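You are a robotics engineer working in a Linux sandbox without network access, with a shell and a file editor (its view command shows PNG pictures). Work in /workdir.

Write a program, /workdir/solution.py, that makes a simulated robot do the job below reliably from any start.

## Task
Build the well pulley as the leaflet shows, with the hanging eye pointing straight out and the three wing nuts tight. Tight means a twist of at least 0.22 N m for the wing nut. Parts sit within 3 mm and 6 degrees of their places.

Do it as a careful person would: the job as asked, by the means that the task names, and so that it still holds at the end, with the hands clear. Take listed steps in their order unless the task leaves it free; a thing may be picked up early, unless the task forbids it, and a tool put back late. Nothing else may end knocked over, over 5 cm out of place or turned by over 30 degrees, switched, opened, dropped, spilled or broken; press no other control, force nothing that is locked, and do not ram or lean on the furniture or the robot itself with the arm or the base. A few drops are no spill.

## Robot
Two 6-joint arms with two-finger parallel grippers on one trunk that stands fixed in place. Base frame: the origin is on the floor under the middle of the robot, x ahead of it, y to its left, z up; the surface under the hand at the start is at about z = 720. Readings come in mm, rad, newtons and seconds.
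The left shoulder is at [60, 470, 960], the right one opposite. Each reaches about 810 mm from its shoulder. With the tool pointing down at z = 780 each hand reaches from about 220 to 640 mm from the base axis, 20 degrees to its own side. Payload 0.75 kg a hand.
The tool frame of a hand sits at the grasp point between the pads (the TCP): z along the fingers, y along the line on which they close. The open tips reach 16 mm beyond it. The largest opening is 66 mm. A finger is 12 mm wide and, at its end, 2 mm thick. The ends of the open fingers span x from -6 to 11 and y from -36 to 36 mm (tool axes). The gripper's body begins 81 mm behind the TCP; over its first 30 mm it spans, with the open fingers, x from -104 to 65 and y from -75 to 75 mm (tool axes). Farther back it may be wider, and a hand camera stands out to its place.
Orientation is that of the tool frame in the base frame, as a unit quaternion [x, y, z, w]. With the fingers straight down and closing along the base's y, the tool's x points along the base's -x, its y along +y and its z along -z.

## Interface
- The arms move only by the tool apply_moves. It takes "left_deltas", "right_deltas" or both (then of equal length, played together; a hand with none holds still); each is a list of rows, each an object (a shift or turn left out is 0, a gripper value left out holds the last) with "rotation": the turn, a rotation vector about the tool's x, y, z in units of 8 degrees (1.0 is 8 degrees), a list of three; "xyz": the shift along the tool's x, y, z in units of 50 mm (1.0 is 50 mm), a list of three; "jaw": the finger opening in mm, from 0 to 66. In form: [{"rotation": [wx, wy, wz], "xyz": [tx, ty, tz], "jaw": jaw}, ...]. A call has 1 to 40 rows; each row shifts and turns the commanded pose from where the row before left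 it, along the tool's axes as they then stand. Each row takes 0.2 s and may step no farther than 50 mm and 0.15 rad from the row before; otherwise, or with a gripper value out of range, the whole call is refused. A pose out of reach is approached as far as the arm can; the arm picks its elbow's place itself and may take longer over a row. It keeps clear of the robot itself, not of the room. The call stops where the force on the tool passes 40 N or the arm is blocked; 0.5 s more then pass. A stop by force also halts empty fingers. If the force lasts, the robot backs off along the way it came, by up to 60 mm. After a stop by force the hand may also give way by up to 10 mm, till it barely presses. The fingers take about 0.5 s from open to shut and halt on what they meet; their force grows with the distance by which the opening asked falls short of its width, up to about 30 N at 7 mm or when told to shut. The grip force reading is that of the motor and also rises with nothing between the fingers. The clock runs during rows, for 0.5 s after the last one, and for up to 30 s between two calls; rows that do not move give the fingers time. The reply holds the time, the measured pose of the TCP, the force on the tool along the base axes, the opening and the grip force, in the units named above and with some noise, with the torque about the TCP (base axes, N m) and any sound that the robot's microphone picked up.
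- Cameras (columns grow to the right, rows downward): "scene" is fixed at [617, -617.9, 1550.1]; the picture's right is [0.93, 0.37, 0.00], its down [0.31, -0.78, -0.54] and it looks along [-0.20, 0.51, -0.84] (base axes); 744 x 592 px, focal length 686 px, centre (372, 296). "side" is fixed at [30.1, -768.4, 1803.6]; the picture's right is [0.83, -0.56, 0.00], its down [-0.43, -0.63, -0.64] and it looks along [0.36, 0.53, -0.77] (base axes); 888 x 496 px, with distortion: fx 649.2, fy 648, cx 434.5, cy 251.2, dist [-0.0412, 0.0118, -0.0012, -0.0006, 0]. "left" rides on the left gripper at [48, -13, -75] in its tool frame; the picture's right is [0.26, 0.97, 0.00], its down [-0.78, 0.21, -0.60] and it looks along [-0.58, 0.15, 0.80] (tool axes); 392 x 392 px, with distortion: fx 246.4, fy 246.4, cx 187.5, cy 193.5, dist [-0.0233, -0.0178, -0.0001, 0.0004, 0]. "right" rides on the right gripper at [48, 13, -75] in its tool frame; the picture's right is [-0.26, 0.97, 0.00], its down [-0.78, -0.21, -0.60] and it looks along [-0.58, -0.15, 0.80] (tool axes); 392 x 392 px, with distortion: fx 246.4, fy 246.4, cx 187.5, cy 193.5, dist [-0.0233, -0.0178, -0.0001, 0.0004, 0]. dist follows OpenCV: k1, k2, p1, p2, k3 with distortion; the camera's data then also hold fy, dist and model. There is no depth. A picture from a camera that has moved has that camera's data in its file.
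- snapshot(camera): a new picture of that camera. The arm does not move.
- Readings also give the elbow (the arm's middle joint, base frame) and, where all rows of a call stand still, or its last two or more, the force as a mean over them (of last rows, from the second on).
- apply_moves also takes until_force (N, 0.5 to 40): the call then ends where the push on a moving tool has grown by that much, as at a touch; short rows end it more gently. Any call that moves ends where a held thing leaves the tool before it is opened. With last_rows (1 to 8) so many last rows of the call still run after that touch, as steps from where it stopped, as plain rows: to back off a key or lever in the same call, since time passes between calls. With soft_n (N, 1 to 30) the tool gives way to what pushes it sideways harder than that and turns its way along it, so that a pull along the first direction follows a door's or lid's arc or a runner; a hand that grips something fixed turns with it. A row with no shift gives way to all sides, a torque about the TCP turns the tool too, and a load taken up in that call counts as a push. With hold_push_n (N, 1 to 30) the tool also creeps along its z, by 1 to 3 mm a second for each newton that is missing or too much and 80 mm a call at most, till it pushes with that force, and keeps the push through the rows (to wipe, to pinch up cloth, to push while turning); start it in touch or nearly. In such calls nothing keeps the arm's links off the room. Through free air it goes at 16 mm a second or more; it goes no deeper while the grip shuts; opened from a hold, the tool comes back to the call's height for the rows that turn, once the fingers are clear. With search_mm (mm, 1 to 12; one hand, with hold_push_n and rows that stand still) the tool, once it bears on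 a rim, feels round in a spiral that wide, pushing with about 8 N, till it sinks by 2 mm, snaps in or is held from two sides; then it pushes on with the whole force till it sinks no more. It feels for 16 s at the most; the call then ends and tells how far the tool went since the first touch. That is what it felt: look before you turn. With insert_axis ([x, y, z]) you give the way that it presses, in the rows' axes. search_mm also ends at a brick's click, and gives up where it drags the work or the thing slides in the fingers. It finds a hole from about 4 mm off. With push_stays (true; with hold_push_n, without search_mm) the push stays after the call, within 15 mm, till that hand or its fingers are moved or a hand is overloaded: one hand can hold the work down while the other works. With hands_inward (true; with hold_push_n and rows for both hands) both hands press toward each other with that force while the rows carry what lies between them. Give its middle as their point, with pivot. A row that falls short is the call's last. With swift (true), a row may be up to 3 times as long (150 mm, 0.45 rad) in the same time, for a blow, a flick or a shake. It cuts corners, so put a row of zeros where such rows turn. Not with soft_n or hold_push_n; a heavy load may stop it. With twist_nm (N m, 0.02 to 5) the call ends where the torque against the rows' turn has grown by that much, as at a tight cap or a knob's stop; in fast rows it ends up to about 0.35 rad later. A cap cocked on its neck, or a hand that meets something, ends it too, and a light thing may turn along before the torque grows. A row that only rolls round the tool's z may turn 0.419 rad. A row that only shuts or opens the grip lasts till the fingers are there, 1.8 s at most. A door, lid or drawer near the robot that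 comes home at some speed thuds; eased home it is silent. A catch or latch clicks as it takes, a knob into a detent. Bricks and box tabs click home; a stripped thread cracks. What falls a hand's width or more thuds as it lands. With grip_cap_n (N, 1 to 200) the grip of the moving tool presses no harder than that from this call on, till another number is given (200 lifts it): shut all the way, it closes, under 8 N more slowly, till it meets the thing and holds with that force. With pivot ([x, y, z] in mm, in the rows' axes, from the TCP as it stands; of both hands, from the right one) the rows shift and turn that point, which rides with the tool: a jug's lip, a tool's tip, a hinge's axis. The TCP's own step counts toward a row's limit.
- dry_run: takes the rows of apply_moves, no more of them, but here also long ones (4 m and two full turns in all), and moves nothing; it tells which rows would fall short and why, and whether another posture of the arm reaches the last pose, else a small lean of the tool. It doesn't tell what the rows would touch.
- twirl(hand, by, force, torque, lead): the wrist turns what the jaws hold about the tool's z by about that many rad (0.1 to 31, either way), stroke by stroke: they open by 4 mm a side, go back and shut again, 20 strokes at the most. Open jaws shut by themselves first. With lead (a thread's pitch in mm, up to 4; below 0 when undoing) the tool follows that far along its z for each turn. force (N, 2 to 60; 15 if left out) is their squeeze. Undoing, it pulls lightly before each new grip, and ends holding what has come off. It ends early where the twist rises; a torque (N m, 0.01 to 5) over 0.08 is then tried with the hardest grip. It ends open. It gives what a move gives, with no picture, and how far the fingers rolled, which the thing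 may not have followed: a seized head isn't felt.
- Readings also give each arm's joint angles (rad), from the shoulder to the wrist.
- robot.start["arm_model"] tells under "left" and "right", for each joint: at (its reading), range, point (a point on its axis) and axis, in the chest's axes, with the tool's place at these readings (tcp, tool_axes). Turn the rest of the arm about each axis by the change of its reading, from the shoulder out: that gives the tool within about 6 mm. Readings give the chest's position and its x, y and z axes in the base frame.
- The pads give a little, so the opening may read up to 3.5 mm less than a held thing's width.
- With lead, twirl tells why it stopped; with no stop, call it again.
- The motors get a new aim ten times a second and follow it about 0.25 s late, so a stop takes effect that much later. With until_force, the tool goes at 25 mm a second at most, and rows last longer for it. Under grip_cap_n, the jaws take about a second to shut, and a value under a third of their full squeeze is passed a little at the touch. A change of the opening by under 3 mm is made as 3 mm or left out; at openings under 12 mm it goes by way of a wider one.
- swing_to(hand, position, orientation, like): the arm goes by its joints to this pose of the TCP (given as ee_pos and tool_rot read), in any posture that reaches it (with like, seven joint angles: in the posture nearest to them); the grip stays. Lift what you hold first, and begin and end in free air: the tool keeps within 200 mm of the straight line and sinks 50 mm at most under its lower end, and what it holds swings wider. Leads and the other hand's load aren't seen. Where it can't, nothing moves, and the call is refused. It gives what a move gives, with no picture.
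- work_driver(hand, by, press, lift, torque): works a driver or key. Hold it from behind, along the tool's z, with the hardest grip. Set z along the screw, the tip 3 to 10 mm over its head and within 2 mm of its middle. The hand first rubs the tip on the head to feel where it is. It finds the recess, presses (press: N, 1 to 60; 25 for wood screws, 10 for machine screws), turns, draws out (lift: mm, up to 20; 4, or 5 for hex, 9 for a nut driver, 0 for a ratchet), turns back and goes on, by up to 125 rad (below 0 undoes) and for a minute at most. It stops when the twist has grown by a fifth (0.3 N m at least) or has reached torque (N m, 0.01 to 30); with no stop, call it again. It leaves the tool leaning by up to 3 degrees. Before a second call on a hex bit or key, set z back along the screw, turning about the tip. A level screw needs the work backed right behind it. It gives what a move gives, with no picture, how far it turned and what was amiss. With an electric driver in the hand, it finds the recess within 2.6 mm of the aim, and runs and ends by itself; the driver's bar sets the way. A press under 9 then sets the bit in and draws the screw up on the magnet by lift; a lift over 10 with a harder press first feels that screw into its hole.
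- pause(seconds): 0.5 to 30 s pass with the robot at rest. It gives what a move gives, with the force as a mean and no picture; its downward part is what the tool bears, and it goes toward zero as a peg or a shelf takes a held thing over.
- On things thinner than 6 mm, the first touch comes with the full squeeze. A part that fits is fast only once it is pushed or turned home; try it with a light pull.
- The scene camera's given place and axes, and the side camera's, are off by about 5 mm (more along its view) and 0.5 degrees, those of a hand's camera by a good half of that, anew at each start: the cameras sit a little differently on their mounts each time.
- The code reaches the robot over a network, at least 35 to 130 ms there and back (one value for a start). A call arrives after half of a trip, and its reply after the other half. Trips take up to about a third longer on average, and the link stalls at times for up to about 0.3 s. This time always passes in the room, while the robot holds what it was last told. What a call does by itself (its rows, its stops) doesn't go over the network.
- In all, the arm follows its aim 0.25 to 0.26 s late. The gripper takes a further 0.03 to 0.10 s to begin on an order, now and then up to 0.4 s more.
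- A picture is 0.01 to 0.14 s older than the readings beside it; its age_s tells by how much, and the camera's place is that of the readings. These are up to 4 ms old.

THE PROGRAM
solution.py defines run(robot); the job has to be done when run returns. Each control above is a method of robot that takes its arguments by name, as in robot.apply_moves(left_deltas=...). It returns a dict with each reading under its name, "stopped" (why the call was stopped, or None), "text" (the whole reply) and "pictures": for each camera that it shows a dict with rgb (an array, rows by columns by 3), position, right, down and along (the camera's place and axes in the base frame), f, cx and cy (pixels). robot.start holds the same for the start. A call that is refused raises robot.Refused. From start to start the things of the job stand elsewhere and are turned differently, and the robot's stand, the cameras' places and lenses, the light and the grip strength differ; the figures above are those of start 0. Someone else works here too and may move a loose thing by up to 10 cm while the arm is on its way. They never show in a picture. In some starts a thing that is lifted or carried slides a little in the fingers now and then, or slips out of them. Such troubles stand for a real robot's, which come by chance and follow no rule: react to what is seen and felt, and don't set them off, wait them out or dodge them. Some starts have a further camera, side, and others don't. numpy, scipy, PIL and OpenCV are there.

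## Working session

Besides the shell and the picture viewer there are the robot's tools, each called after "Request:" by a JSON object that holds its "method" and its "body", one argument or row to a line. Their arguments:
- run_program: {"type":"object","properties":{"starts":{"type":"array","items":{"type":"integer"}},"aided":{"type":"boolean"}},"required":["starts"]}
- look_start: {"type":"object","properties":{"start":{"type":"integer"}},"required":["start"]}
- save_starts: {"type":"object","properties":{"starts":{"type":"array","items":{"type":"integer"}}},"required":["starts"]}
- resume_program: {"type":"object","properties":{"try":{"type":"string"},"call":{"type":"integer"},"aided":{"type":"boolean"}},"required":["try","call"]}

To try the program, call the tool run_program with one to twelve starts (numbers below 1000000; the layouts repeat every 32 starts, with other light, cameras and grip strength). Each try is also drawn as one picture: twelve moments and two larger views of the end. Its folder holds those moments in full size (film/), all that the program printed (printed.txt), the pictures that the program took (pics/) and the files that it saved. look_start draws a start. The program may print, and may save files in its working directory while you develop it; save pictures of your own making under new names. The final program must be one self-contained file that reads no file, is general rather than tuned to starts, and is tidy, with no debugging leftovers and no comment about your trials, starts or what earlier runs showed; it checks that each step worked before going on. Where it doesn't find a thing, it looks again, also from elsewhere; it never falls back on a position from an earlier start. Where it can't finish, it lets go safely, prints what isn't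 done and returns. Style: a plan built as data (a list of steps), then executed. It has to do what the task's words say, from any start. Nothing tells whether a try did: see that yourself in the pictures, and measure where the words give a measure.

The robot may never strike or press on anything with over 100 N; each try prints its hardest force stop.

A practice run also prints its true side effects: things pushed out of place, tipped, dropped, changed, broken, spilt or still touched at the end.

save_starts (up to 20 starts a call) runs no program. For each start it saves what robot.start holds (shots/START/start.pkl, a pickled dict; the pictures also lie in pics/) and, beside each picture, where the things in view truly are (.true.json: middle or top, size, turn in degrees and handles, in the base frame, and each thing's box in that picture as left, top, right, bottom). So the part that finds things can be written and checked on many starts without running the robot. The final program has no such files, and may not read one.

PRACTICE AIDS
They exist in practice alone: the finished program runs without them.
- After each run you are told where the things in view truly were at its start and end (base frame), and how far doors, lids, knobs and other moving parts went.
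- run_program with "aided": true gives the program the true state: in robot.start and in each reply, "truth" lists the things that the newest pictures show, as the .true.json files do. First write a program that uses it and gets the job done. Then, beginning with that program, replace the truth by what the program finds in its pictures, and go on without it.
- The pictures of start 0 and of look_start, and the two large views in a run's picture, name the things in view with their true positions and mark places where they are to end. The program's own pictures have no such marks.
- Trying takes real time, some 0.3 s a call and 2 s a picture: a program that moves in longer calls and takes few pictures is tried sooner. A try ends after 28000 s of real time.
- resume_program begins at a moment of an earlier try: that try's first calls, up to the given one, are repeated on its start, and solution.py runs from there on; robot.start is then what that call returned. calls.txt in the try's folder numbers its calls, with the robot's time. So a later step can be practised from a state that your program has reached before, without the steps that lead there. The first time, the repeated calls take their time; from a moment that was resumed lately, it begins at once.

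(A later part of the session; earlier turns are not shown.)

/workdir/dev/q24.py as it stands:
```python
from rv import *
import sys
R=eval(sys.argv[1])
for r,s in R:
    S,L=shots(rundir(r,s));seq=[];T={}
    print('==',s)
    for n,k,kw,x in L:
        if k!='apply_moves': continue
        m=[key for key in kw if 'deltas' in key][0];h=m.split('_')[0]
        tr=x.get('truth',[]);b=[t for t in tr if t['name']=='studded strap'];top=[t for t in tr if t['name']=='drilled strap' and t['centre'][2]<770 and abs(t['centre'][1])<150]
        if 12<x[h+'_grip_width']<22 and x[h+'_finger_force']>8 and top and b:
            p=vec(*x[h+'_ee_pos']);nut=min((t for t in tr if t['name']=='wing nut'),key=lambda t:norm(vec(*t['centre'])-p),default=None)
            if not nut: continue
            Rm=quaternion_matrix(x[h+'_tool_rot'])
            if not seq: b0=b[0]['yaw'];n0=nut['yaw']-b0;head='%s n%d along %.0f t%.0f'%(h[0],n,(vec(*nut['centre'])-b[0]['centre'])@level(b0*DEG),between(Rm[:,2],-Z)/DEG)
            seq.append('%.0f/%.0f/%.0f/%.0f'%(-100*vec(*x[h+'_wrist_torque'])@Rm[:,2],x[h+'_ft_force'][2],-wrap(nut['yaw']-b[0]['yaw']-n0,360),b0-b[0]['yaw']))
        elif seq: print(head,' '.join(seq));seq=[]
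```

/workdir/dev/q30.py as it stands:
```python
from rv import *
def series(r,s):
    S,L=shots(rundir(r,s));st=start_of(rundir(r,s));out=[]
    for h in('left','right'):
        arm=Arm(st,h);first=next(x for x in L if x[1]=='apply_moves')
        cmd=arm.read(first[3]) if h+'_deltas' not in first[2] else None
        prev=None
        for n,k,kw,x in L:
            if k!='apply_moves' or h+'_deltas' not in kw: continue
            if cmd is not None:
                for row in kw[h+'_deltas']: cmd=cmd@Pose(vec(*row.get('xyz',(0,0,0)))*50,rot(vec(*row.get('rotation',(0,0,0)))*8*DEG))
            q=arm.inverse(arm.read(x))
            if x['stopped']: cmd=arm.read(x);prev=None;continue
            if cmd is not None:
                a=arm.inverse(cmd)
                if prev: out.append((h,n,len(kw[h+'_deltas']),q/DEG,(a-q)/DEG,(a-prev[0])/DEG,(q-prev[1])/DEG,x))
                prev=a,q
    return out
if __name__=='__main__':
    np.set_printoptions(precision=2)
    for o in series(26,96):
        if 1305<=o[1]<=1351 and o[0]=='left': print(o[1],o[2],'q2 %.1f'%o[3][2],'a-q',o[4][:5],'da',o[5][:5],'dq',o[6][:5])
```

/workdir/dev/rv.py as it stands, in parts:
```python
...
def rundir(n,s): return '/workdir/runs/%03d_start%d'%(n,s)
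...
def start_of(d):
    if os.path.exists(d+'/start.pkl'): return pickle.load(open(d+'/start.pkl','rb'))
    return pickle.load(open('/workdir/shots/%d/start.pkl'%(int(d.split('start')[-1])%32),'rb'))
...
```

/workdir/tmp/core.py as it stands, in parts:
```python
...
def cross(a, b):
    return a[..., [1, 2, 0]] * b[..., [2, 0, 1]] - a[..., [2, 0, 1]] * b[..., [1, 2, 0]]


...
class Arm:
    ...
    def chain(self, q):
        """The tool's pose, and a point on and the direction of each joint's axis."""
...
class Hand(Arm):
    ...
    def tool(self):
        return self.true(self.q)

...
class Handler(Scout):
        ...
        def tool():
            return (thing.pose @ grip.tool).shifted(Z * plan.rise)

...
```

```bash
cd /workdir/dev; python3 q24.py "((26,96),(26,103),(26,106),(26,121),(26,140))" | awk '{printf "%s %s %s %s %s ", $1,$2,$3,$4,$5; for(i=(NF>31?NF-25:6);i<=NF;i++) printf "%s ", $i; print "(" NF-5 ")"}'
```

```text
== 96    (-3)
r n933 along 74 t8 -0/1/-0/0 -1/1/-0/0 -3/4/-0/0 6/8/-0/0 7/11/-0/0 6/15/-0/0 0/18/-0/-1 15/17/1/-1 20/18/3/-1 29/16/6/-1 25/13/7/-1 28/15/10/-1 26/14/10/-1 25/13/11/-1 30/16/12/-1 39/15/13/-1 41/18/15/-1 7/2/15/-1 (18)
r n1145 along 0 t12 11/13/-0/0 10/14/-0/0 10/14/1/0 2/16/1/0 7/16/1/0 3/17/1/0 6/19/3/0 18/14/6/0 7/17/9/0 16/20/13/0 16/18/16/0 21/16/19/0 19/16/22/0 23/16/24/0 18/17/26/0 24/16/27/0 24/19/30/0 25/15/31/0 30/16/34/0 28/16/36/0 31/17/40/0 31/16/41/0 32/14/43/0 33/9/46/0 35/12/48/0 7/4/48/0 (29)
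l n1486 along -73 t6 9/18/10/1 14/21/13/2 18/20/16/2 11/16/19/2 12/20/23/2 18/17/26/2 14/16/30/2 12/17/33/2 18/17/36/2 9/17/40/2 12/17/44/2 8/18/47/2 15/20/50/2 17/18/53/2 16/17/57/2 13/17/60/2 18/16/64/2 17/16/67/2 16/16/70/2 18/17/74/2 16/17/78/2 12/17/81/2 17/16/84/2 21/18/88/2 17/10/91/2 4/-2/91/2 (36)
l n1554 along -74 t7 25/5/-0/0 (1)
l n1573 along -75 t6 -8/6/-0/1 -12/4/-0/1 -7/11/-0/1 -10/9/-1/2 -13/12/-1/2 -12/12/-1/2 -12/12/-0/2 6/12/-0/3 20/16/-0/3 21/9/-0/3 5/13/3/3 6/10/7/3 2/10/10/3 8/9/13/3 4/12/17/3 12/19/20/3 15/13/22/4 18/12/25/4 12/12/28/4 13/13/31/4 19/13/34/4 23/11/37/4 21/12/40/4 18/10/43/4 25/13/45/5 9/0/45/5 (31)
l n1656 along -74 t9 -1/-1/-0/1 0/1/-0/1 1/3/-0/1 1/7/1/1 -2/2/1/1 0/3/1/1 -1/6/-0/2 -3/8/1/2 0/10/-0/3 10/13/-0/4 24/6/1/4 20/12/2/4 19/8/2/4 22/9/3/4 24/15/4/4 28/11/7/4 40/10/10/4 38/11/11/5 37/16/13/5 40/10/16/5 38/10/18/5 38/12/20/5 42/12/22/5 46/16/24/5 43/12/25/6 13/-0/26/6 (29)
== 103    (-3)
r n701 along 74 t5 7/12/-0/0 10/13/-0/0 10/16/-0/0 17/16/2/0 21/16/5/0 25/14/8/0 28/15/11/0 32/14/13/0 28/15/15/0 27/15/19/0 30/16/22/0 32/15/24/0 36/16/27/0 34/14/28/0 40/15/30/1 36/17/32/1 37/17/34/1 42/18/36/1 44/14/38/1 45/13/39/2 44/14/41/2 43/13/42/3 40/13/43/4 44/13/44/5 42/14/46/6 23/-0/45/7 (29)
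r n866 along 0 t4 5/2/-0/0 1/3/-0/0 0/11/-0/0 1/10/-0/0 4/13/-0/0 7/15/-0/0 7/16/1/0 7/19/5/0 14/22/9/0 17/17/12/0 14/19/16/0 18/16/19/0 14/22/22/0 20/18/25/0 23/17/29/0 25/15/32/0 27/17/35/0 26/16/38/0 27/15/41/0 33/16/44/0 28/16/45/0 28/11/48/0 9/-4/48/0 (23)
r n941 along 0 t4 2/3/-0/0 4/6/-0/0 8/9/-0/0 5/13/-0/0 9/11/-0/0 15/14/-0/0 15/14/-0/0 18/19/-0/0 32/18/2/1 34/19/5/1 33/12/6/2 36/14/8/2 37/15/10/2 35/13/11/3 36/16/13/3 43/16/15/4 45/16/17/4 47/12/18/5 39/11/20/5 47/10/22/5 13/-1/21/6 (21)
l n1401 along -74 t14 -6/1/-0/0 -7/2/-0/0 -2/2/-0/0 -3/1/1/0 -7/8/-0/1 -4/7/-0/1 0/7/-0/1 -4/9/-0/1 -5/13/-0/2 -5/14/-0/2 -5/11/-0/2 6/14/-0/3 15/10/-0/3 24/13/1/3 28/14/2/3 33/12/2/4 33/14/3/4 30/9/3/4 32/10/4/4 30/10/3/5 35/10/5/5 38/12/6/5 44/12/8/5 38/12/10/5 45/17/11/6 18/-1/12/6 (27)
== 106    (-3)
r n563 along 74 t2 3/4/-0/0 6/8/-0/0 8/13/-0/0 11/17/-0/0 10/17/-0/0 21/15/2/0 20/16/6/0 26/16/8/0 27/17/12/0 33/15/14/0 21/16/15/0 33/17/17/0 29/18/19/0 40/16/22/0 38/17/24/0 32/20/25/1 36/19/26/1 41/18/28/1 40/18/31/1 43/18/33/1 39/18/34/2 39/15/36/2 49/16/37/3 46/16/39/3 2/6/39/3 (25)
r n797 along 0 t2 11/14/-0/0 8/15/-0/0 10/16/-0/0 12/16/-0/0 16/19/1/0 20/15/4/0 17/21/8/0 28/20/11/0 23/20/14/0 31/20/17/0 24/17/20/0 31/21/22/0 36/16/23/1 35/15/26/1 35/21/27/1 34/18/30/1 33/21/32/1 36/19/34/1 40/18/36/1 37/17/38/1 42/18/40/1 43/20/42/1 43/17/44/1 42/19/47/1 46/15/49/1 11/-0/49/1 (28)
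l n1057 along -73 t2 12/11/47/1 11/12/49/2 13/11/53/2 15/11/56/2 10/11/59/2 12/12/63/2 12/17/67/2 14/11/70/2 10/18/73/2 15/17/77/2 15/14/80/2 17/14/83/2 19/14/87/2 18/12/90/2 15/13/93/2 16/12/96/2 18/15/100/2 21/16/103/2 22/13/106/2 24/17/109/2 23/11/112/2 24/17/115/2 24/12/118/2 29/16/121/2 29/17/124/2 4/0/123/3 (53)
l n1156 along -74 t1 10/10/-0/0 9/12/-0/0 12/12/-0/0 9/14/-0/0 11/15/1/0 10/15/1/0 13/21/1/1 18/16/5/1 28/16/7/1 27/16/10/1 31/21/13/1 32/17/15/1 31/15/17/1 31/15/19/1 34/16/21/1 33/15/22/1 34/20/25/1 34/17/26/1 37/20/28/2 45/15/30/2 37/16/32/2 39/15/34/2 38/14/36/2 38/15/38/2 36/16/41/2 9/-1/41/2 (28)
== 121    (-3)
r n913 along 75 t9 3/4/-0/0 7/9/-0/0 3/13/-0/0 5/12/-0/0 3/15/-0/0 9/17/-0/0 20/14/3/0 16/16/5/0 4/18/5/0 11/17/7/0 17/11/9/0 20/14/12/0 20/11/16/0 24/15/19/0 22/10/22/0 34/11/25/0 33/11/27/0 32/10/29/0 21/10/32/0 34/12/35/0 40/16/36/0 27/10/40/0 38/11/42/0 43/10/44/0 45/11/46/0 16/2/46/0 (26)
l n1099 along 0 t12 3/-2/-0/0 1/-1/-0/0 -3/-0/-1/1 0/-0/-0/1 -4/-1/-0/2 -4/1/-1/3 0/0/-0/3 -1/2/-0/3 -0/3/-0/3 -2/8/-0/3 -2/9/-0/3 1/10/-0/3 18/14/1/4 15/14/4/4 22/14/6/5 15/15/9/5 25/9/12/5 19/12/15/5 22/6/18/5 28/8/21/5 27/9/22/6 32/12/23/7 31/10/24/7 26/12/25/7 29/18/25/7 1/-1/25/8 (26)
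l n1177 along 0 t15 8/2/-0/0 5/6/-0/0 9/8/-0/0 4/12/-0/0 6/17/-0/0 30/13/-0/2 28/13/2/2 32/14/3/2 41/13/3/2 29/14/4/2 25/8/4/2 29/14/5/2 32/8/5/2 37/10/6/2 6/-4/6/3 (15)
== 140    (-3)
r n902 along 74 t1 7/-0/-0/0 4/-0/-0/0 6/-0/-1/0 5/-0/-1/0 6/2/-0/-1 9/6/-0/-1 4/9/-0/-1 5/11/-0/-1 7/12/-0/-1 11/9/-0/-1 8/14/1/-2 10/15/1/-2 14/12/4/-2 18/13/6/-2 20/12/6/-2 22/13/7/-2 22/10/8/-2 24/15/10/-2 27/13/14/-2 38/14/16/-2 34/14/18/-2 39/10/20/-2 44/16/22/-2 51/17/24/-2 6/0/24/-2 (25)
l n1177 along 0 t3 1/0/-0/0 6/0/-0/0 5/0/-0/0 5/5/-0/0 8/7/-0/0 4/3/-0/0 1/9/-0/0 5/11/-0/0 5/14/1/0 9/14/1/0 6/15/-0/1 17/14/2/1 16/15/5/1 17/13/7/1 19/14/10/1 23/13/13/1 25/12/16/1 24/16/19/1 26/8/22/1 32/10/25/1 35/11/26/2 38/13/28/2 41/13/31/2 44/11/32/2 50/11/35/2 6/-0/35/3 (27)
l n1432 along -74 t2 17/23/46/1 19/21/50/1 21/20/53/1 20/22/57/1 24/22/60/1 20/21/64/1 24/22/67/1 21/20/70/1 13/20/74/1 22/20/77/1 22/20/80/1 27/22/84/1 22/16/87/1 28/21/90/1 25/20/93/1 21/16/96/1 27/20/99/1 25/21/102/1 26/20/106/1 29/16/109/1 26/17/112/1 27/19/115/1 32/20/118/1 30/19/121/1 29/20/123/1 -1/2/123/1 (48)
l n1507 along -74 t2 25/1/-0/0 (1)
l n1527 along -74 t2 1/-0/-0/0 -0/0/-0/0 -6/0/-0/0 -5/1/-0/0 -6/1/-0/0 -7/2/1/0 -6/7/-0/1 -3/9/-0/1 -6/12/-0/1 -7/14/1/1 -5/15/-0/2 -5/15/-0/2 2/15/1/2 13/14/1/2 26/12/1/2 45/11/-0/3 48/11/-0/4 7/0/-0/5 (18)
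```

```bash
cd /workdir/dev; cat > q32.py <<'EOF'
from q30 import *
np.set_printoptions(precision=2)
for r,s in ((26,96),(26,121),(26,142),(26,151),(26,106),(26,140)):
    O=series(r,s);st=start_of(rundir(r,s))
    for h in('left','right'):
        arm=Arm(st,h);E=[];T=[];Q=[]
        for o in O:
            if o[0]!=h: continue
            x=o[7];q=o[3]*DEG;tool,pts,ax=arm.chain(q)
            J=np.vstack([cross(ax,(tool.p-pts)/1000).T,ax.T]);w=np.r_[x[h+'_ft_force'],x[h+'_wrist_torque']]
            T.append(-J.T@w);E.append(o[4]*DEG);Q.append(q)
        if len(E)<50: continue
        E,T,Q=map(np.array,(E,T,Q));dE,dT=np.diff(E,axis=0),np.diff(T,axis=0);ok=(np.abs(np.diff(Q,axis=0)[:,:5]).max(1)<.05)&(Q[1:,2]>.6)
        if ok.sum()<30: continue
        dE,dT=dE[ok],dT[ok]
        print(s,h,ok.sum(),'K',(dE*dT).sum(0)/(dE*dE).sum(0),'K(inv)',(dT*dT).sum(0)/(dE*dT).sum(0),'sdT',dT.std(0))
EOF
python3 q32.py
```

```text
96 left 97 K [-61.23  63.34  57.04  10.86 102.22   1.07] K(inv) [-6963.12   273.91  1608.79   180.21   751.56    51.53] sdT [1.34 2.22 2.66 0.35 1.91 0.06]
96 right 144 K [ 49.74  74.89 104.24  22.64  33.52   5.61] K(inv) [ 741.48  247.51  887.57  157.15 1172.99   18.76] sdT [0.52 1.92 2.   0.21 1.26 0.05]
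121 left 132 K [101.76  71.04 158.15   1.57  60.7    3.55] K(inv) [2501.74  276.21  886.87  753.1   864.49   37.65] sdT [0.6  1.97 2.36 0.13 1.44 0.05]
121 right 591 K [ 72.84  56.99 280.92  17.6  105.2    1.99] K(inv) [ 780.27  442.96  718.91  253.44 1014.82   59.33] sdT [0.56 2.39 2.95 0.21 1.81 0.04]
142 left 174 K [159.56  59.15 171.2   13.94  38.85  -0.01] K(inv) [ 2015.85   246.72   819.49   125.08  2099.95 -9929.33] sdT [1.08 1.63 2.18 0.22 1.51 0.05]
142 right 309 K [ 71.56  49.29 221.9   11.24  40.68   3.16] K(inv) [ 518.24  267.14  703.36  277.04 1887.27   12.82] sdT [0.57 1.88 2.49 0.25 1.54 0.06]
151 left 101 K [  2.73  38.15 182.64  10.75  -3.81   0.48] K(inv) [28212.71   308.65   520.15    60.26 -8710.11    81.11] sdT [0.49 1.49 1.94 0.15 1.26 0.05]
151 right 638 K [ 82.2   67.32 184.06   1.18  49.53   0.92] K(inv) [ 663.4   177.35  679.4   345.97 1411.77   26.09] sdT [0.72 1.88 2.08 0.19 1.26 0.05]
106 left 36 K [123.32  14.62 267.29  -3.19 132.99   1.56] K(inv) [1053.69 1240.58  892.07 -668.7   734.19   31.31] sdT [0.74 1.43 2.67 0.2  1.82 0.04]
106 right 277 K [ 83.47  57.31 205.17   5.92  64.79   3.42] K(inv) [469.63 293.81 852.78 503.18 817.68  12.51] sdT [0.54 1.69 2.   0.21 1.18 0.06]
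140 left 337 K [ 70.25  59.49 178.14  11.11  12.47   2.97] K(inv) [ 934.8   365.01 1030.06  259.49 6789.87   20.74] sdT [0.48 2.06 2.4  0.15 1.42 0.05]
140 right 136 K [110.17  56.67 240.69   6.28  68.41  -0.14] K(inv) [1142.36  341.99  549.38  133.18 1311.24 -381.03] sdT [0.78 2.22 2.52 0.2  1.62 0.05]
```

```bash
cd /workdir; wc -l src/*.py; cat src/p1_geometry.py src/p2_arm.py
```

```text
   302 src/p1_geometry.py
   127 src/p2_arm.py
   451 src/p3_vision.py
   205 src/p4_motion.py
   326 src/p5_planning.py
   269 src/p6_finding.py
   272 src/p7_scout.py
   222 src/p8_handling.py
   342 src/p9a_building.py
   125 src/p9b_screwing.py
    64 src/p9c_plan.py
  2705 total
"""Builds the well pulley with two arms.

The hand cameras fit the outlines of known shapes. One Kalman filter holds the places of all things and the
errors of both arms, so that every picture also calibrates the arm that took it. Lengths are in mm, angles in rad.
"""
import os

os.environ.setdefault("OPENBLAS_NUM_THREADS", "1")

from contextlib import suppress
from dataclasses import dataclass
from functools import cached_property

import cv2
import numpy as np
from scipy.spatial import ConvexHull, cKDTree

cv2.setNumThreads(1)

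# ---------------------------------------------------------------------------------------------------- geometry

DEG = np.pi / 180
X, Y, Z = np.eye(3)
TABLE = 720.0
norm = np.linalg.norm


def vec(*values):
    return np.array(values, float)


def unit(v):
    return v / np.maximum(norm(v, axis=-1, keepdims=True), 1e-12)


def cross(a, b):
    return a[..., [1, 2, 0]] * b[..., [2, 0, 1]] - a[..., [2, 0, 1]] * b[..., [1, 2, 0]]


def skew(v):
    return np.array([[0, -v[2], v[1]], [v[2], 0, -v[0]], [-v[1], v[0], 0]])


def rot(v):
    """The rotation matrix of a rotation vector."""
    return cv2.Rodrigues(np.array(v, float))[0]


def rotvec(R):
    """The rotation vector of a rotation matrix."""
    w = vec(R[2, 1] - R[1, 2], R[0, 2] - R[2, 0], R[1, 0] - R[0, 1]) / 2
    sine, cosine = norm(w), (np.trace(R) - 1) / 2
    if sine < 1e-4:
        return w if cosine > 0 else cv2.Rodrigues(R)[0].ravel()
    return w * np.arctan2(sine, cosine) / sine


def wrap(angle, period=2 * np.pi):
    return (angle + period / 2) % period - period / 2


def heading(v):
    return np.arctan2(v[1], v[0])


def level(angle):
    return vec(np.cos(angle), np.sin(angle), 0)


def between(a, b):
    return np.arctan2(norm(cross(a, b)), a @ b)


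def swing(a, b):
    """The shortest rotation that takes direction a to direction b."""
    axis = cross(a, b)
    if norm(axis) < 1e-9:
        axis = cross(a, X if abs(a[0]) < 0.9 else Y)
    return rot(unit(axis) * between(a, b))


def quaternion_matrix(quat):
    x, y, z, w = unit(vec(*quat))
    return np.eye(3) + 2 * w * skew((x, y, z)) + 2 * skew((x, y, z)) @ skew((x, y, z))


@dataclass(frozen=True)
class Pose:
    """A frame, or a stack of frames."""
    p: np.ndarray
    R: np.ndarray

    def __matmul__(self, other):
        return Pose(self.p + (self.R @ other.p[..., None])[..., 0], self.R @ other.R)

    def __getitem__(self, index):
        return Pose(self.p[index], self.R[index])

    def inv(self):
        return Pose(-self.R.T @ self.p, self.R.T)

    def out(self, points):
        """Points of this frame in the outer frame."""
        return points @ self.R.T + self.p

    def into(self, points):
        return (points - self.p) @ self.R

    def shifted(self, by):
        return Pose(self.p + by, self.R)

    def turned(self, R, about=None):
        about = self.p if about is None else about
        return Pose(about + R @ (self.p - about), R @ self.R)

    def nudged(self, twist):
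        return Pose(self.p + twist[:3], rot(twist[3:]) @ self.R)

    def toward(self, other, share):
        return Pose(self.p + (other.p - self.p) * share, rot(rotvec(other.R @ self.R.T) * share) @ self.R)

    @property
    def axis(self):
        return self.R[..., 2]

    @property
    def yaw(self):
        return heading(self.R[:, 0])

    @property
    def tilt(self):
        return between(self.axis, Z)


def flat(p, yaw=0.0):
    return Pose(vec(*p), rot(Z * yaw))


def stack(poses):
    return Pose(np.array([pose.p for pose in poses]), np.array([pose.R for pose in poses]))


def box(size, centre):
    return vec(*centre) + np.array([(i, j, k) for i in (-1, 1) for j in (-1, 1) for k in (-1, 1)]) * vec(*size) / 2


def lathe(profile, at=(0, 0), sides=24):
    """The corners of a solid of revolution with this (radius, height) profile."""
    a = np.arange(sides) * 2 * np.pi / sides
    grow = 2 / (1 + np.cos(np.pi / sides))
    return np.vstack([np.c_[at[0] + grow * r * np.cos(a), at[1] + grow * r * np.sin(a), np.full(sides, z)]
                      for r, z in profile])


def rod(a, b, radius, sides=8):
    a, b = vec(*a), vec(*b)
    return Pose(a, swing(Z, unit(b - a))).out(lathe([(radius, 0), (radius, norm(b - a))], sides=sides))


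def circle(centre, radius, step=1.5):
    """Points and tangents along a level circle."""
    a = np.linspace(0, 2 * np.pi, max(14, int(2 * np.pi * radius / step)), endpoint=False)
    return (vec(*centre) + radius * np.c_[np.cos(a), np.sin(a), 0 * a], np.c_[-np.sin(a), np.cos(a), 0 * a])


def line(a, b, step=1.5):
    a, b = vec(*a), vec(*b)
    n = max(1, int(norm(b - a) / step))
    return a + np.outer((np.arange(n) + 0.5) / n, b - a), np.tile(unit(b - a), (n, 1))


class Shape:
    """A rigid shape: convex solids, round holes (centre, radius, facing) and round wires (curve, radius).

    `fillers` are further solids that hide and collide but have no outline of their own; `hollows` are solids
    that have an outline but hide nothing.
    """

    def __init__(self, solids, holes=(), wires=(), fillers=(), hollows=(), step=1.5, creases=True):
        self.corners = np.vstack([*solids, *fillers, *hollows])
        self.centre = (self.corners.max(0) + self.corners.min(0)) / 2
        self.radius = norm(self.corners - self.centre, axis=1).max()
        self.solids = [*solids, *fillers]
        planes = [np.unique(ConvexHull(solid).equations.round(4), axis=0) for solid in self.solids]
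        self.planes, self.planes_by_solid = np.vstack(planes), planes
        self.first_plane = np.cumsum([0] + [len(p) for p in planes[:-1]])
        rows = [row for solid in (*solids, *hollows) for row in self._edges(solid, step)]
        for centre, radius, facing in holes:
            points, tangents = circle(centre, radius, min(step, 1.5))
            rows += [(p, t, Z * facing, Z * 0, 2 * np.pi * radius / len(points)) for p, t in zip(points, tangents)]
        self.points, self.tangents, self.face_a, self.face_b, self.lengths = map(np.array, zip(*rows))
        self.rim = ~self.face_b.any(1)
        self.crease = ((self.face_a * self.face_b).sum(1) < 0.6) & creases
        self.wires = wires
        cloud = np.vstack([self.corners, *([row[0] for row in self._edges(solid, 2 * step)] for solid in self.solids)])
        self.cloud = cloud[np.unique(np.rint(cloud / min(2 * step, 5)), axis=0, return_index=True)[1]]

    @staticmethod
    def _edges(solid, step):
        hull = ConvexHull(solid)
        for i, triangle in enumerate(hull.simplices):
            for k, j in enumerate(hull.neighbors[i]):
                a, b = hull.equations[i, :3], hull.equations[j, :3]
                if j > i and a @ b < 0.99999:
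                    ends = solid[np.delete(triangle, k)]
                    points, tangents = line(*ends, step)
                    yield from ((p, t, a, b, norm(ends[1] - ends[0]) / len(points)) for p, t in zip(points, tangents))

    def distance(self, points):
        """About how far points lie outside the shape; below zero inside."""
        heights = points @ self.planes[:, :3].T + self.planes[:, 3]
        return np.maximum.reduceat(heights, self.first_plane, axis=1).min(1)

    def hides(self, points, eye, grow=-0.15):
        """Which points the shape hides from an eye."""
        hidden = np.zeros(len(points), bool)
        way = eye - points
        along = np.clip(((self.centre - points) * way).sum(1) / (way * way).sum(1), 0, 1)
        near = norm(points + way * along[:, None] - self.centre, axis=1) < self.radius + max(grow, 0)
        if near.any():
            heights = points[near] @ self.planes[:, :3].T + self.planes[:, 3] - grow
            slopes = way[near] @ self.planes[:, :3].T
            meets = -heights / np.where(slopes == 0, 1e-9, slopes)
            enters = np.maximum.reduceat(np.where(slopes < 0, meets, 0), self.first_plane, axis=1)
            leaves = np.minimum.reduceat(np.where(slopes >= 0, meets, 1), self.first_plane, axis=1)
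            hidden[near] = (np.maximum(enters, 0) < np.minimum(leaves, 1)).any(1)
        return hidden

    def outline(self, eye):
        """The edges that an eye sees: points, tangents, outward directions (zero on creases) and lengths."""
        sight = eye - self.points
        a, b = (sight * self.face_a).sum(1) > 0, (sight * self.face_b).sum(1) > 0
        i = np.flatnonzero(np.where(self.rim, a, (a != b) | (a & self.crease)))
        outward = (self.face_a[i] + self.face_b[i]) * ((a != b) & ~self.rim)[i, None]
        parts = [(self.points[i], self.tangents[i], outward, self.lengths[i])]
        for (points, tangents), radius in self.wires:
            side = unit(cross(tangents, eye - points))
            lengths = np.full(len(points), norm(points[1] - points[0]))
            parts += [(points + s * radius * side, tangents, s * side, lengths) for s in (-1, 1)]
        parts = [np.concatenate(column) for column in zip(*parts)]
        seen = ~self.hides(parts[0], eye, -0.4 if self.wires else -0.15)
        return [column[seen] for column in parts]


# ------------------------------------------------------------------------------------------------------- the kit

PITCH = 75.0          # from stud to stud
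STUD_TOP = 55.0       # heights over the foot of the studded strap
PLATE = 4.0
EYE_REACH = 43.3      # from the axis of the eye's tube to the middle of its ring
WING = [(6.0, 2.0), (11.0, 2.0), (19.7, 10.9), (19.9, 17.2), (17.5, 19.9), (12.3, 19.9), (6.3, 9.0)]


def tube(radius, length, bore):
    return Shape([lathe([(radius, 0), (radius, length)])], [((0, 0, length), bore, 1), ((0, 0, 0), bore, -1)])


def ring_of_rods(centre, radius, thickness, count):
    corners = [vec(*centre) + radius * level(a) for a in np.linspace(0, 2 * np.pi, count + 1)]
    return [rod(a, b, thickness, 6) for a, b in zip(corners, corners[1:])]


def wheel_shape():
    ends = np.linspace(0, 2 * np.pi, 17)
    rim = [np.array([r * level(a) + Z * z for r in (45.9, 56) for a in pair for z in (4, 22)])
           for pair in zip(ends, ends[1:])]
    spokes = [(level(a) * 16 + Z * 13, level(a) * 44 + Z * 13) for a in (np.arange(4) + 0.5) * np.pi / 2]
    holes = [((0, 0, 13 + facing * half), r, facing) for facing in (1, -1) for r, half in ((8.2, 13), (45, 9.1))]
    return Shape([lathe([(15, 0), (15, 26)])], holes, [(line(a, b, 3), 3.3) for a, b in spokes],
                 rim + [rod(a, b, 3.1, 6) for a, b in spokes], [lathe([(56, 4), (56, 22.2)], sides=48)], step=3)


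def peg(x, y, radius, top):
    return lathe([(radius, 9), (radius, top)], (x, y), 10)


SHAPES = {
    "mat": Shape([box((270, 160, 5), (0, 0, 2.5))], step=6, creases=False),
    "parts board": Shape([box((180, 210, 9), (0, 0, 4.5))], step=5, fillers=[
        *(peg(x, -72, 3, 15) for x in (-58, 0, 58)), peg(-58, -5, 3.2, 25), peg(-58, 65, 3.2, 25), peg(0, 65, 3.2, 25),
        *(solid for x in (0, 58) for solid in (box((9, 36, 8), (x, -5, 13)), peg(x, -5, 3.2, 20.5)))]),
    "wheel board": Shape([box((220, 210, 9), (0, 0, 4.5))], step=5, fillers=[
        peg(45, 0, 5, 19), *(box((56, 8, 8), (-70, y, 13)) for y in (-50, 50))]),
    "leaflet": Shape([np.array([(x, y, z) for x in (-211, 211) for y, z in ((0, 0), (155, 268), (197, 0))])], step=8),
    "stand": Shape([box((200, 1300, 120), (95, 0, 60))], step=10),
    "clutter": Shape([np.array([(x, y, z) for x in (-300, 300) for y, z in ((0, 0), (60, 150), (300, 150), (300, 0))])],
                     step=10),
    "studded strap": Shape([box((180, 44, PLATE), (0, 0, PLATE / 2))] + [
        lathe([(4, PLATE), (4, STUD_TOP - 1.3), (3.1, STUD_TOP)], (x, 0), 16) for x in (-PITCH, 0, PITCH)], step=2),
    "drilled strap": Shape([box((180, 44, PLATE), (0, 0, PLATE / 2))], [
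        ((x, 0, z), 5, facing) for x in (-PITCH, 0, PITCH) for z, facing in ((PLATE, 1), (0, -1))], step=2),
    "washer": tube(14, 4, 4.6),
    "bush": tube(7.9, 27, 4.6),
    "sleeve": tube(8, 35, 4.8),
    "wheel": wheel_shape(),
    "eye": Shape([lathe([(10.4, 0), (10.4, 35)])], [((0, 0, 35), 4.8, 1), ((0, 0, 0), 4.8, -1)],
                 [(circle((EYE_REACH, 0, 17.5), 18, 2.5), 3.8), (line((11, 0, 17.5), (21, 0, 17.5), 2), 4.8)],
                 ring_of_rods((EYE_REACH, 0, 17.5), 18, 3.3, 12) + [rod((9, 0, 17.5), (24, 0, 17.5), 4.5)]),
    "nut": Shape([lathe([(8, 0), (7, 9)])] + [
        np.array([(s * x, y, z) for x, z in WING for y in (-1.6, 1.6)]) for s in (-1, 1)],
        [((0, 0, 9), 4.1, 1), ((0, 0, 0), 4.1, -1)]),
}


# ------------------------------------------------------------------------------------------------------ the arms

DOWN = np.diag([-1.0, 1.0, -1.0])


def hand_axes(yaw, tilt=0.0, lean=0.0):
    """Fingers down with the camera looking along yaw; tilt lifts the tips that way, lean lifts them to the left."""
    return rot(Z * yaw) @ rot(-Y * tilt) @ rot(X * lean) @ DOWN


def finger_solids(side):
    """One finger of the shut gripper in tool axes."""
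    blade = [(-1.5, 0, 16), (8, 0, 16), (-1.5, 2, 16), (8, 2, 16), (-17, 0, -52), (22, 0, -52),
             (-17, 22, -52), (22, 22, -52)]
    root = box((42, 34, 38), (3, 17, -62))
    return [np.array(blade, float) * (1, side, 1), root * (1, side, 1)]


FINGERS = {side: Shape(finger_solids(side)) for side in (-1, 1)}
BODY = Shape([box((56, 150, 32), (0, 0, -96)), box((50, 70, 45), (40, 0, -103)), box((90, 56, 55), (-60, 0, -122)),
              rod((0, 0, -110), (0, 0, -235), 42)], step=8)


class Arm:
    """The geometry of one arm. Joints: waist, shoulder, elbow, forearm roll, wrist pitch, wrist roll."""

    LOW = vec(-2.6, -0.9, 0.26, -2.9, 0.25, -2.98)
    HIGH = vec(2.6, 1.39, 2.7, 2.9, 2.12, 2.98)
    # How far each error of the arm is expected to lie from zero.
    SPREAD = np.r_[vec(1.5, 0.6, 0.7, 3.8, 1.8, 3.0) * DEG,      # joint offsets
                   vec(0.3, 0.3, 0.3) * DEG,                      # sag of shoulder, elbow and wrist
                   5.0, 2.0, 1.0, vec(0.15, 0.15) * DEG,          # place and lean of the base
                   1.0, 1.0,                                      # lengths of the links
                   vec(0.4, 0.4, 0.4), vec(0.1, 0.1, 0.1) * DEG,  # what is left, which changes as the arm moves
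                   vec(2, 2, 2), vec(0.3, 0.3, 0.3) * DEG]        # the camera on its mount
    REST, MOUNT = slice(16, 22), slice(22, 28)

    def __init__(self, start, name):
        model = start["arm_model"][name]
        points = np.array(model["point"])
        self.name = name
        self.shoulder = vec(*start["chest position"]) + points[1] @ np.array(start["chest axes"])
        self.upper, self.fore = norm(points[3] - points[1]), norm(points[5] - points[3])
        self.palm = norm(model["tcp"] - points[5])
        self.mount = self.read(start).inv() @ camera_pose(start["pictures"][name])
        self.errors = np.zeros(len(self.SPREAD))

    def read(self, reply):
        return Pose(vec(*reply[f"{self.name}_ee_pos"]), quaternion_matrix(reply[f"{self.name}_tool_rot"]))

    def chain(self, q):
        """The tool's pose, and a point on and the direction of each joint's axis."""
        waist = rot(Z * q[0])
        upper, fore = waist @ rot(Y * q[1]), waist @ rot(Y * (q[1] + q[2]))
        pitched = fore @ rot(Z * q[3]) @ rot(Y * q[4])
        elbow = self.shoulder + self.upper * upper[:, 2]
        wrist = elbow + self.fore * fore[:, 2]
        tool = Pose(wrist + self.palm * pitched[:, 2], pitched @ rot(Z * q[5]))
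        return (tool, np.array([self.shoulder, self.shoulder, elbow, wrist, wrist, wrist]),
                np.array([Z, waist[:, 1], waist[:, 1], fore[:, 2], pitched[:, 1], pitched[:, 2]]))

    def forward(self, q):
        return self.chain(q)[0]

    def inverse(self, tool):
        """The joints that the readings would show at this pose; out of reach, the elbow comes out straight."""
        x, y, z = np.moveaxis(tool.p - self.palm * tool.axis - self.shoulder, -1, 0)
        cosine = (x * x + y * y + z * z - self.upper ** 2 - self.fore ** 2) / (2 * self.upper * self.fore)
        waist, elbow = np.arctan2(y, x), np.arccos(np.clip(cosine, -1, 1))
        shoulder = (np.arctan2(np.hypot(x, y), z)
                    - np.arctan2(self.fore * np.sin(elbow), self.upper + self.fore * np.cos(elbow)))
        side = np.stack([-np.sin(waist), np.cos(waist), 0 * x], -1)
        fore = np.sin(shoulder + elbow)[..., None] * cross(side, Z) + np.cos(shoulder + elbow)[..., None] * Z
        W = np.stack([cross(side, fore), side, fore], -2) @ tool.R
        return np.stack([waist, shoulder, elbow, np.arctan2(W[..., 1, 2], W[..., 0, 2]),
                         np.arccos(np.clip(W[..., 2, 2], -1, 1)), np.arctan2(W[..., 2, 1], -W[..., 2, 0])], -1)

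    @staticmethod
    def load(q):
        """Gravity's torque on shoulder, elbow and wrist, as shares of the greatest."""
        wrist = np.sin(q[1] + q[2]) * np.cos(q[4]) + np.cos(q[1] + q[2]) * np.sin(q[4]) * np.cos(q[3])
        elbow = 0.8 * np.sin(q[1] + q[2]) + 0.2 * wrist
        return vec(0.6 * np.sin(q[1]) + 0.4 * elbow, elbow, wrist)

    def offsets(self, q):
        offsets = self.errors[:6].copy()
        offsets[[1, 2, 4]] += self.errors[6:9] * self.load(q)
        return offsets

    def true(self, q, twists=False):
        """Where the tool truly is at these readings; with twists, also how that changes with each error."""
        tool, points, axes = self.chain(q + self.offsets(q))
        joints = np.vstack([cross(axes, tool.p - points).T, axes.T])
        small = np.zeros((6, 13))
        small[:3, :3] = np.eye(3)
        small[:, 3:5] = np.vstack([-skew(tool.p - self.shoulder), np.eye(3)])[:, :2]
        small[:3, 5], small[:3, 6] = unit(points[2] - points[1]), axes[3]
        small[:, 7:] = np.eye(6)
        tool = tool.nudged(small @ self.errors[9:22])
        return (tool, np.hstack([joints, joints[:, [1, 2, 4]] * self.load(q), small])) if twists else tool

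    def true_mount(self):
        return self.mount.nudged(self.errors[self.MOUNT])

    def solve(self, tool):
        """The readings at which the tool truly has this pose."""
        aim = tool
        for _ in range(3):
            q = self.inverse(aim)
            q = q - self.offsets(q)
            aim = tool @ self.true(q).inv() @ aim if q[2] > 0.1 else aim
        return q

    def reaches(self, q):
        return bool(np.all(q >= self.LOW) and np.all(q <= self.HIGH))

    def strain(self, tools):
        """How awkward each pose of a stack is for the arm; infinite where it has no room left to correct itself."""
        q = self.inverse(tools) - self.errors[:6]
        spare = np.minimum((q - self.LOW) / vec(0.05, 0.05, 0.13, 0.3, 0.07, 0.12),
                           (self.HIGH - q) / vec(0.05, 0.03, 0.1, 0.3, 0.1, 0.12)).min(-1)
        over = np.maximum(0, np.stack([1.5 * (0.7 - q[..., 2]), 2.5 * (0.55 - q[..., 4]), 2 * (q[..., 4] - 1.8),
                                       0.6 * (np.abs(q[..., 3]) - 1.3), 0.3 * (np.abs(q[..., 5]) - 1.6), 12 * (1 - spare)]))
        tilts = np.arccos(np.clip(-tools.axis[..., 2], -1, 1))
        return np.where(spare > 0.25, (tilts / (45 * DEG)) ** 2 + over.sum(0), np.inf)
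```

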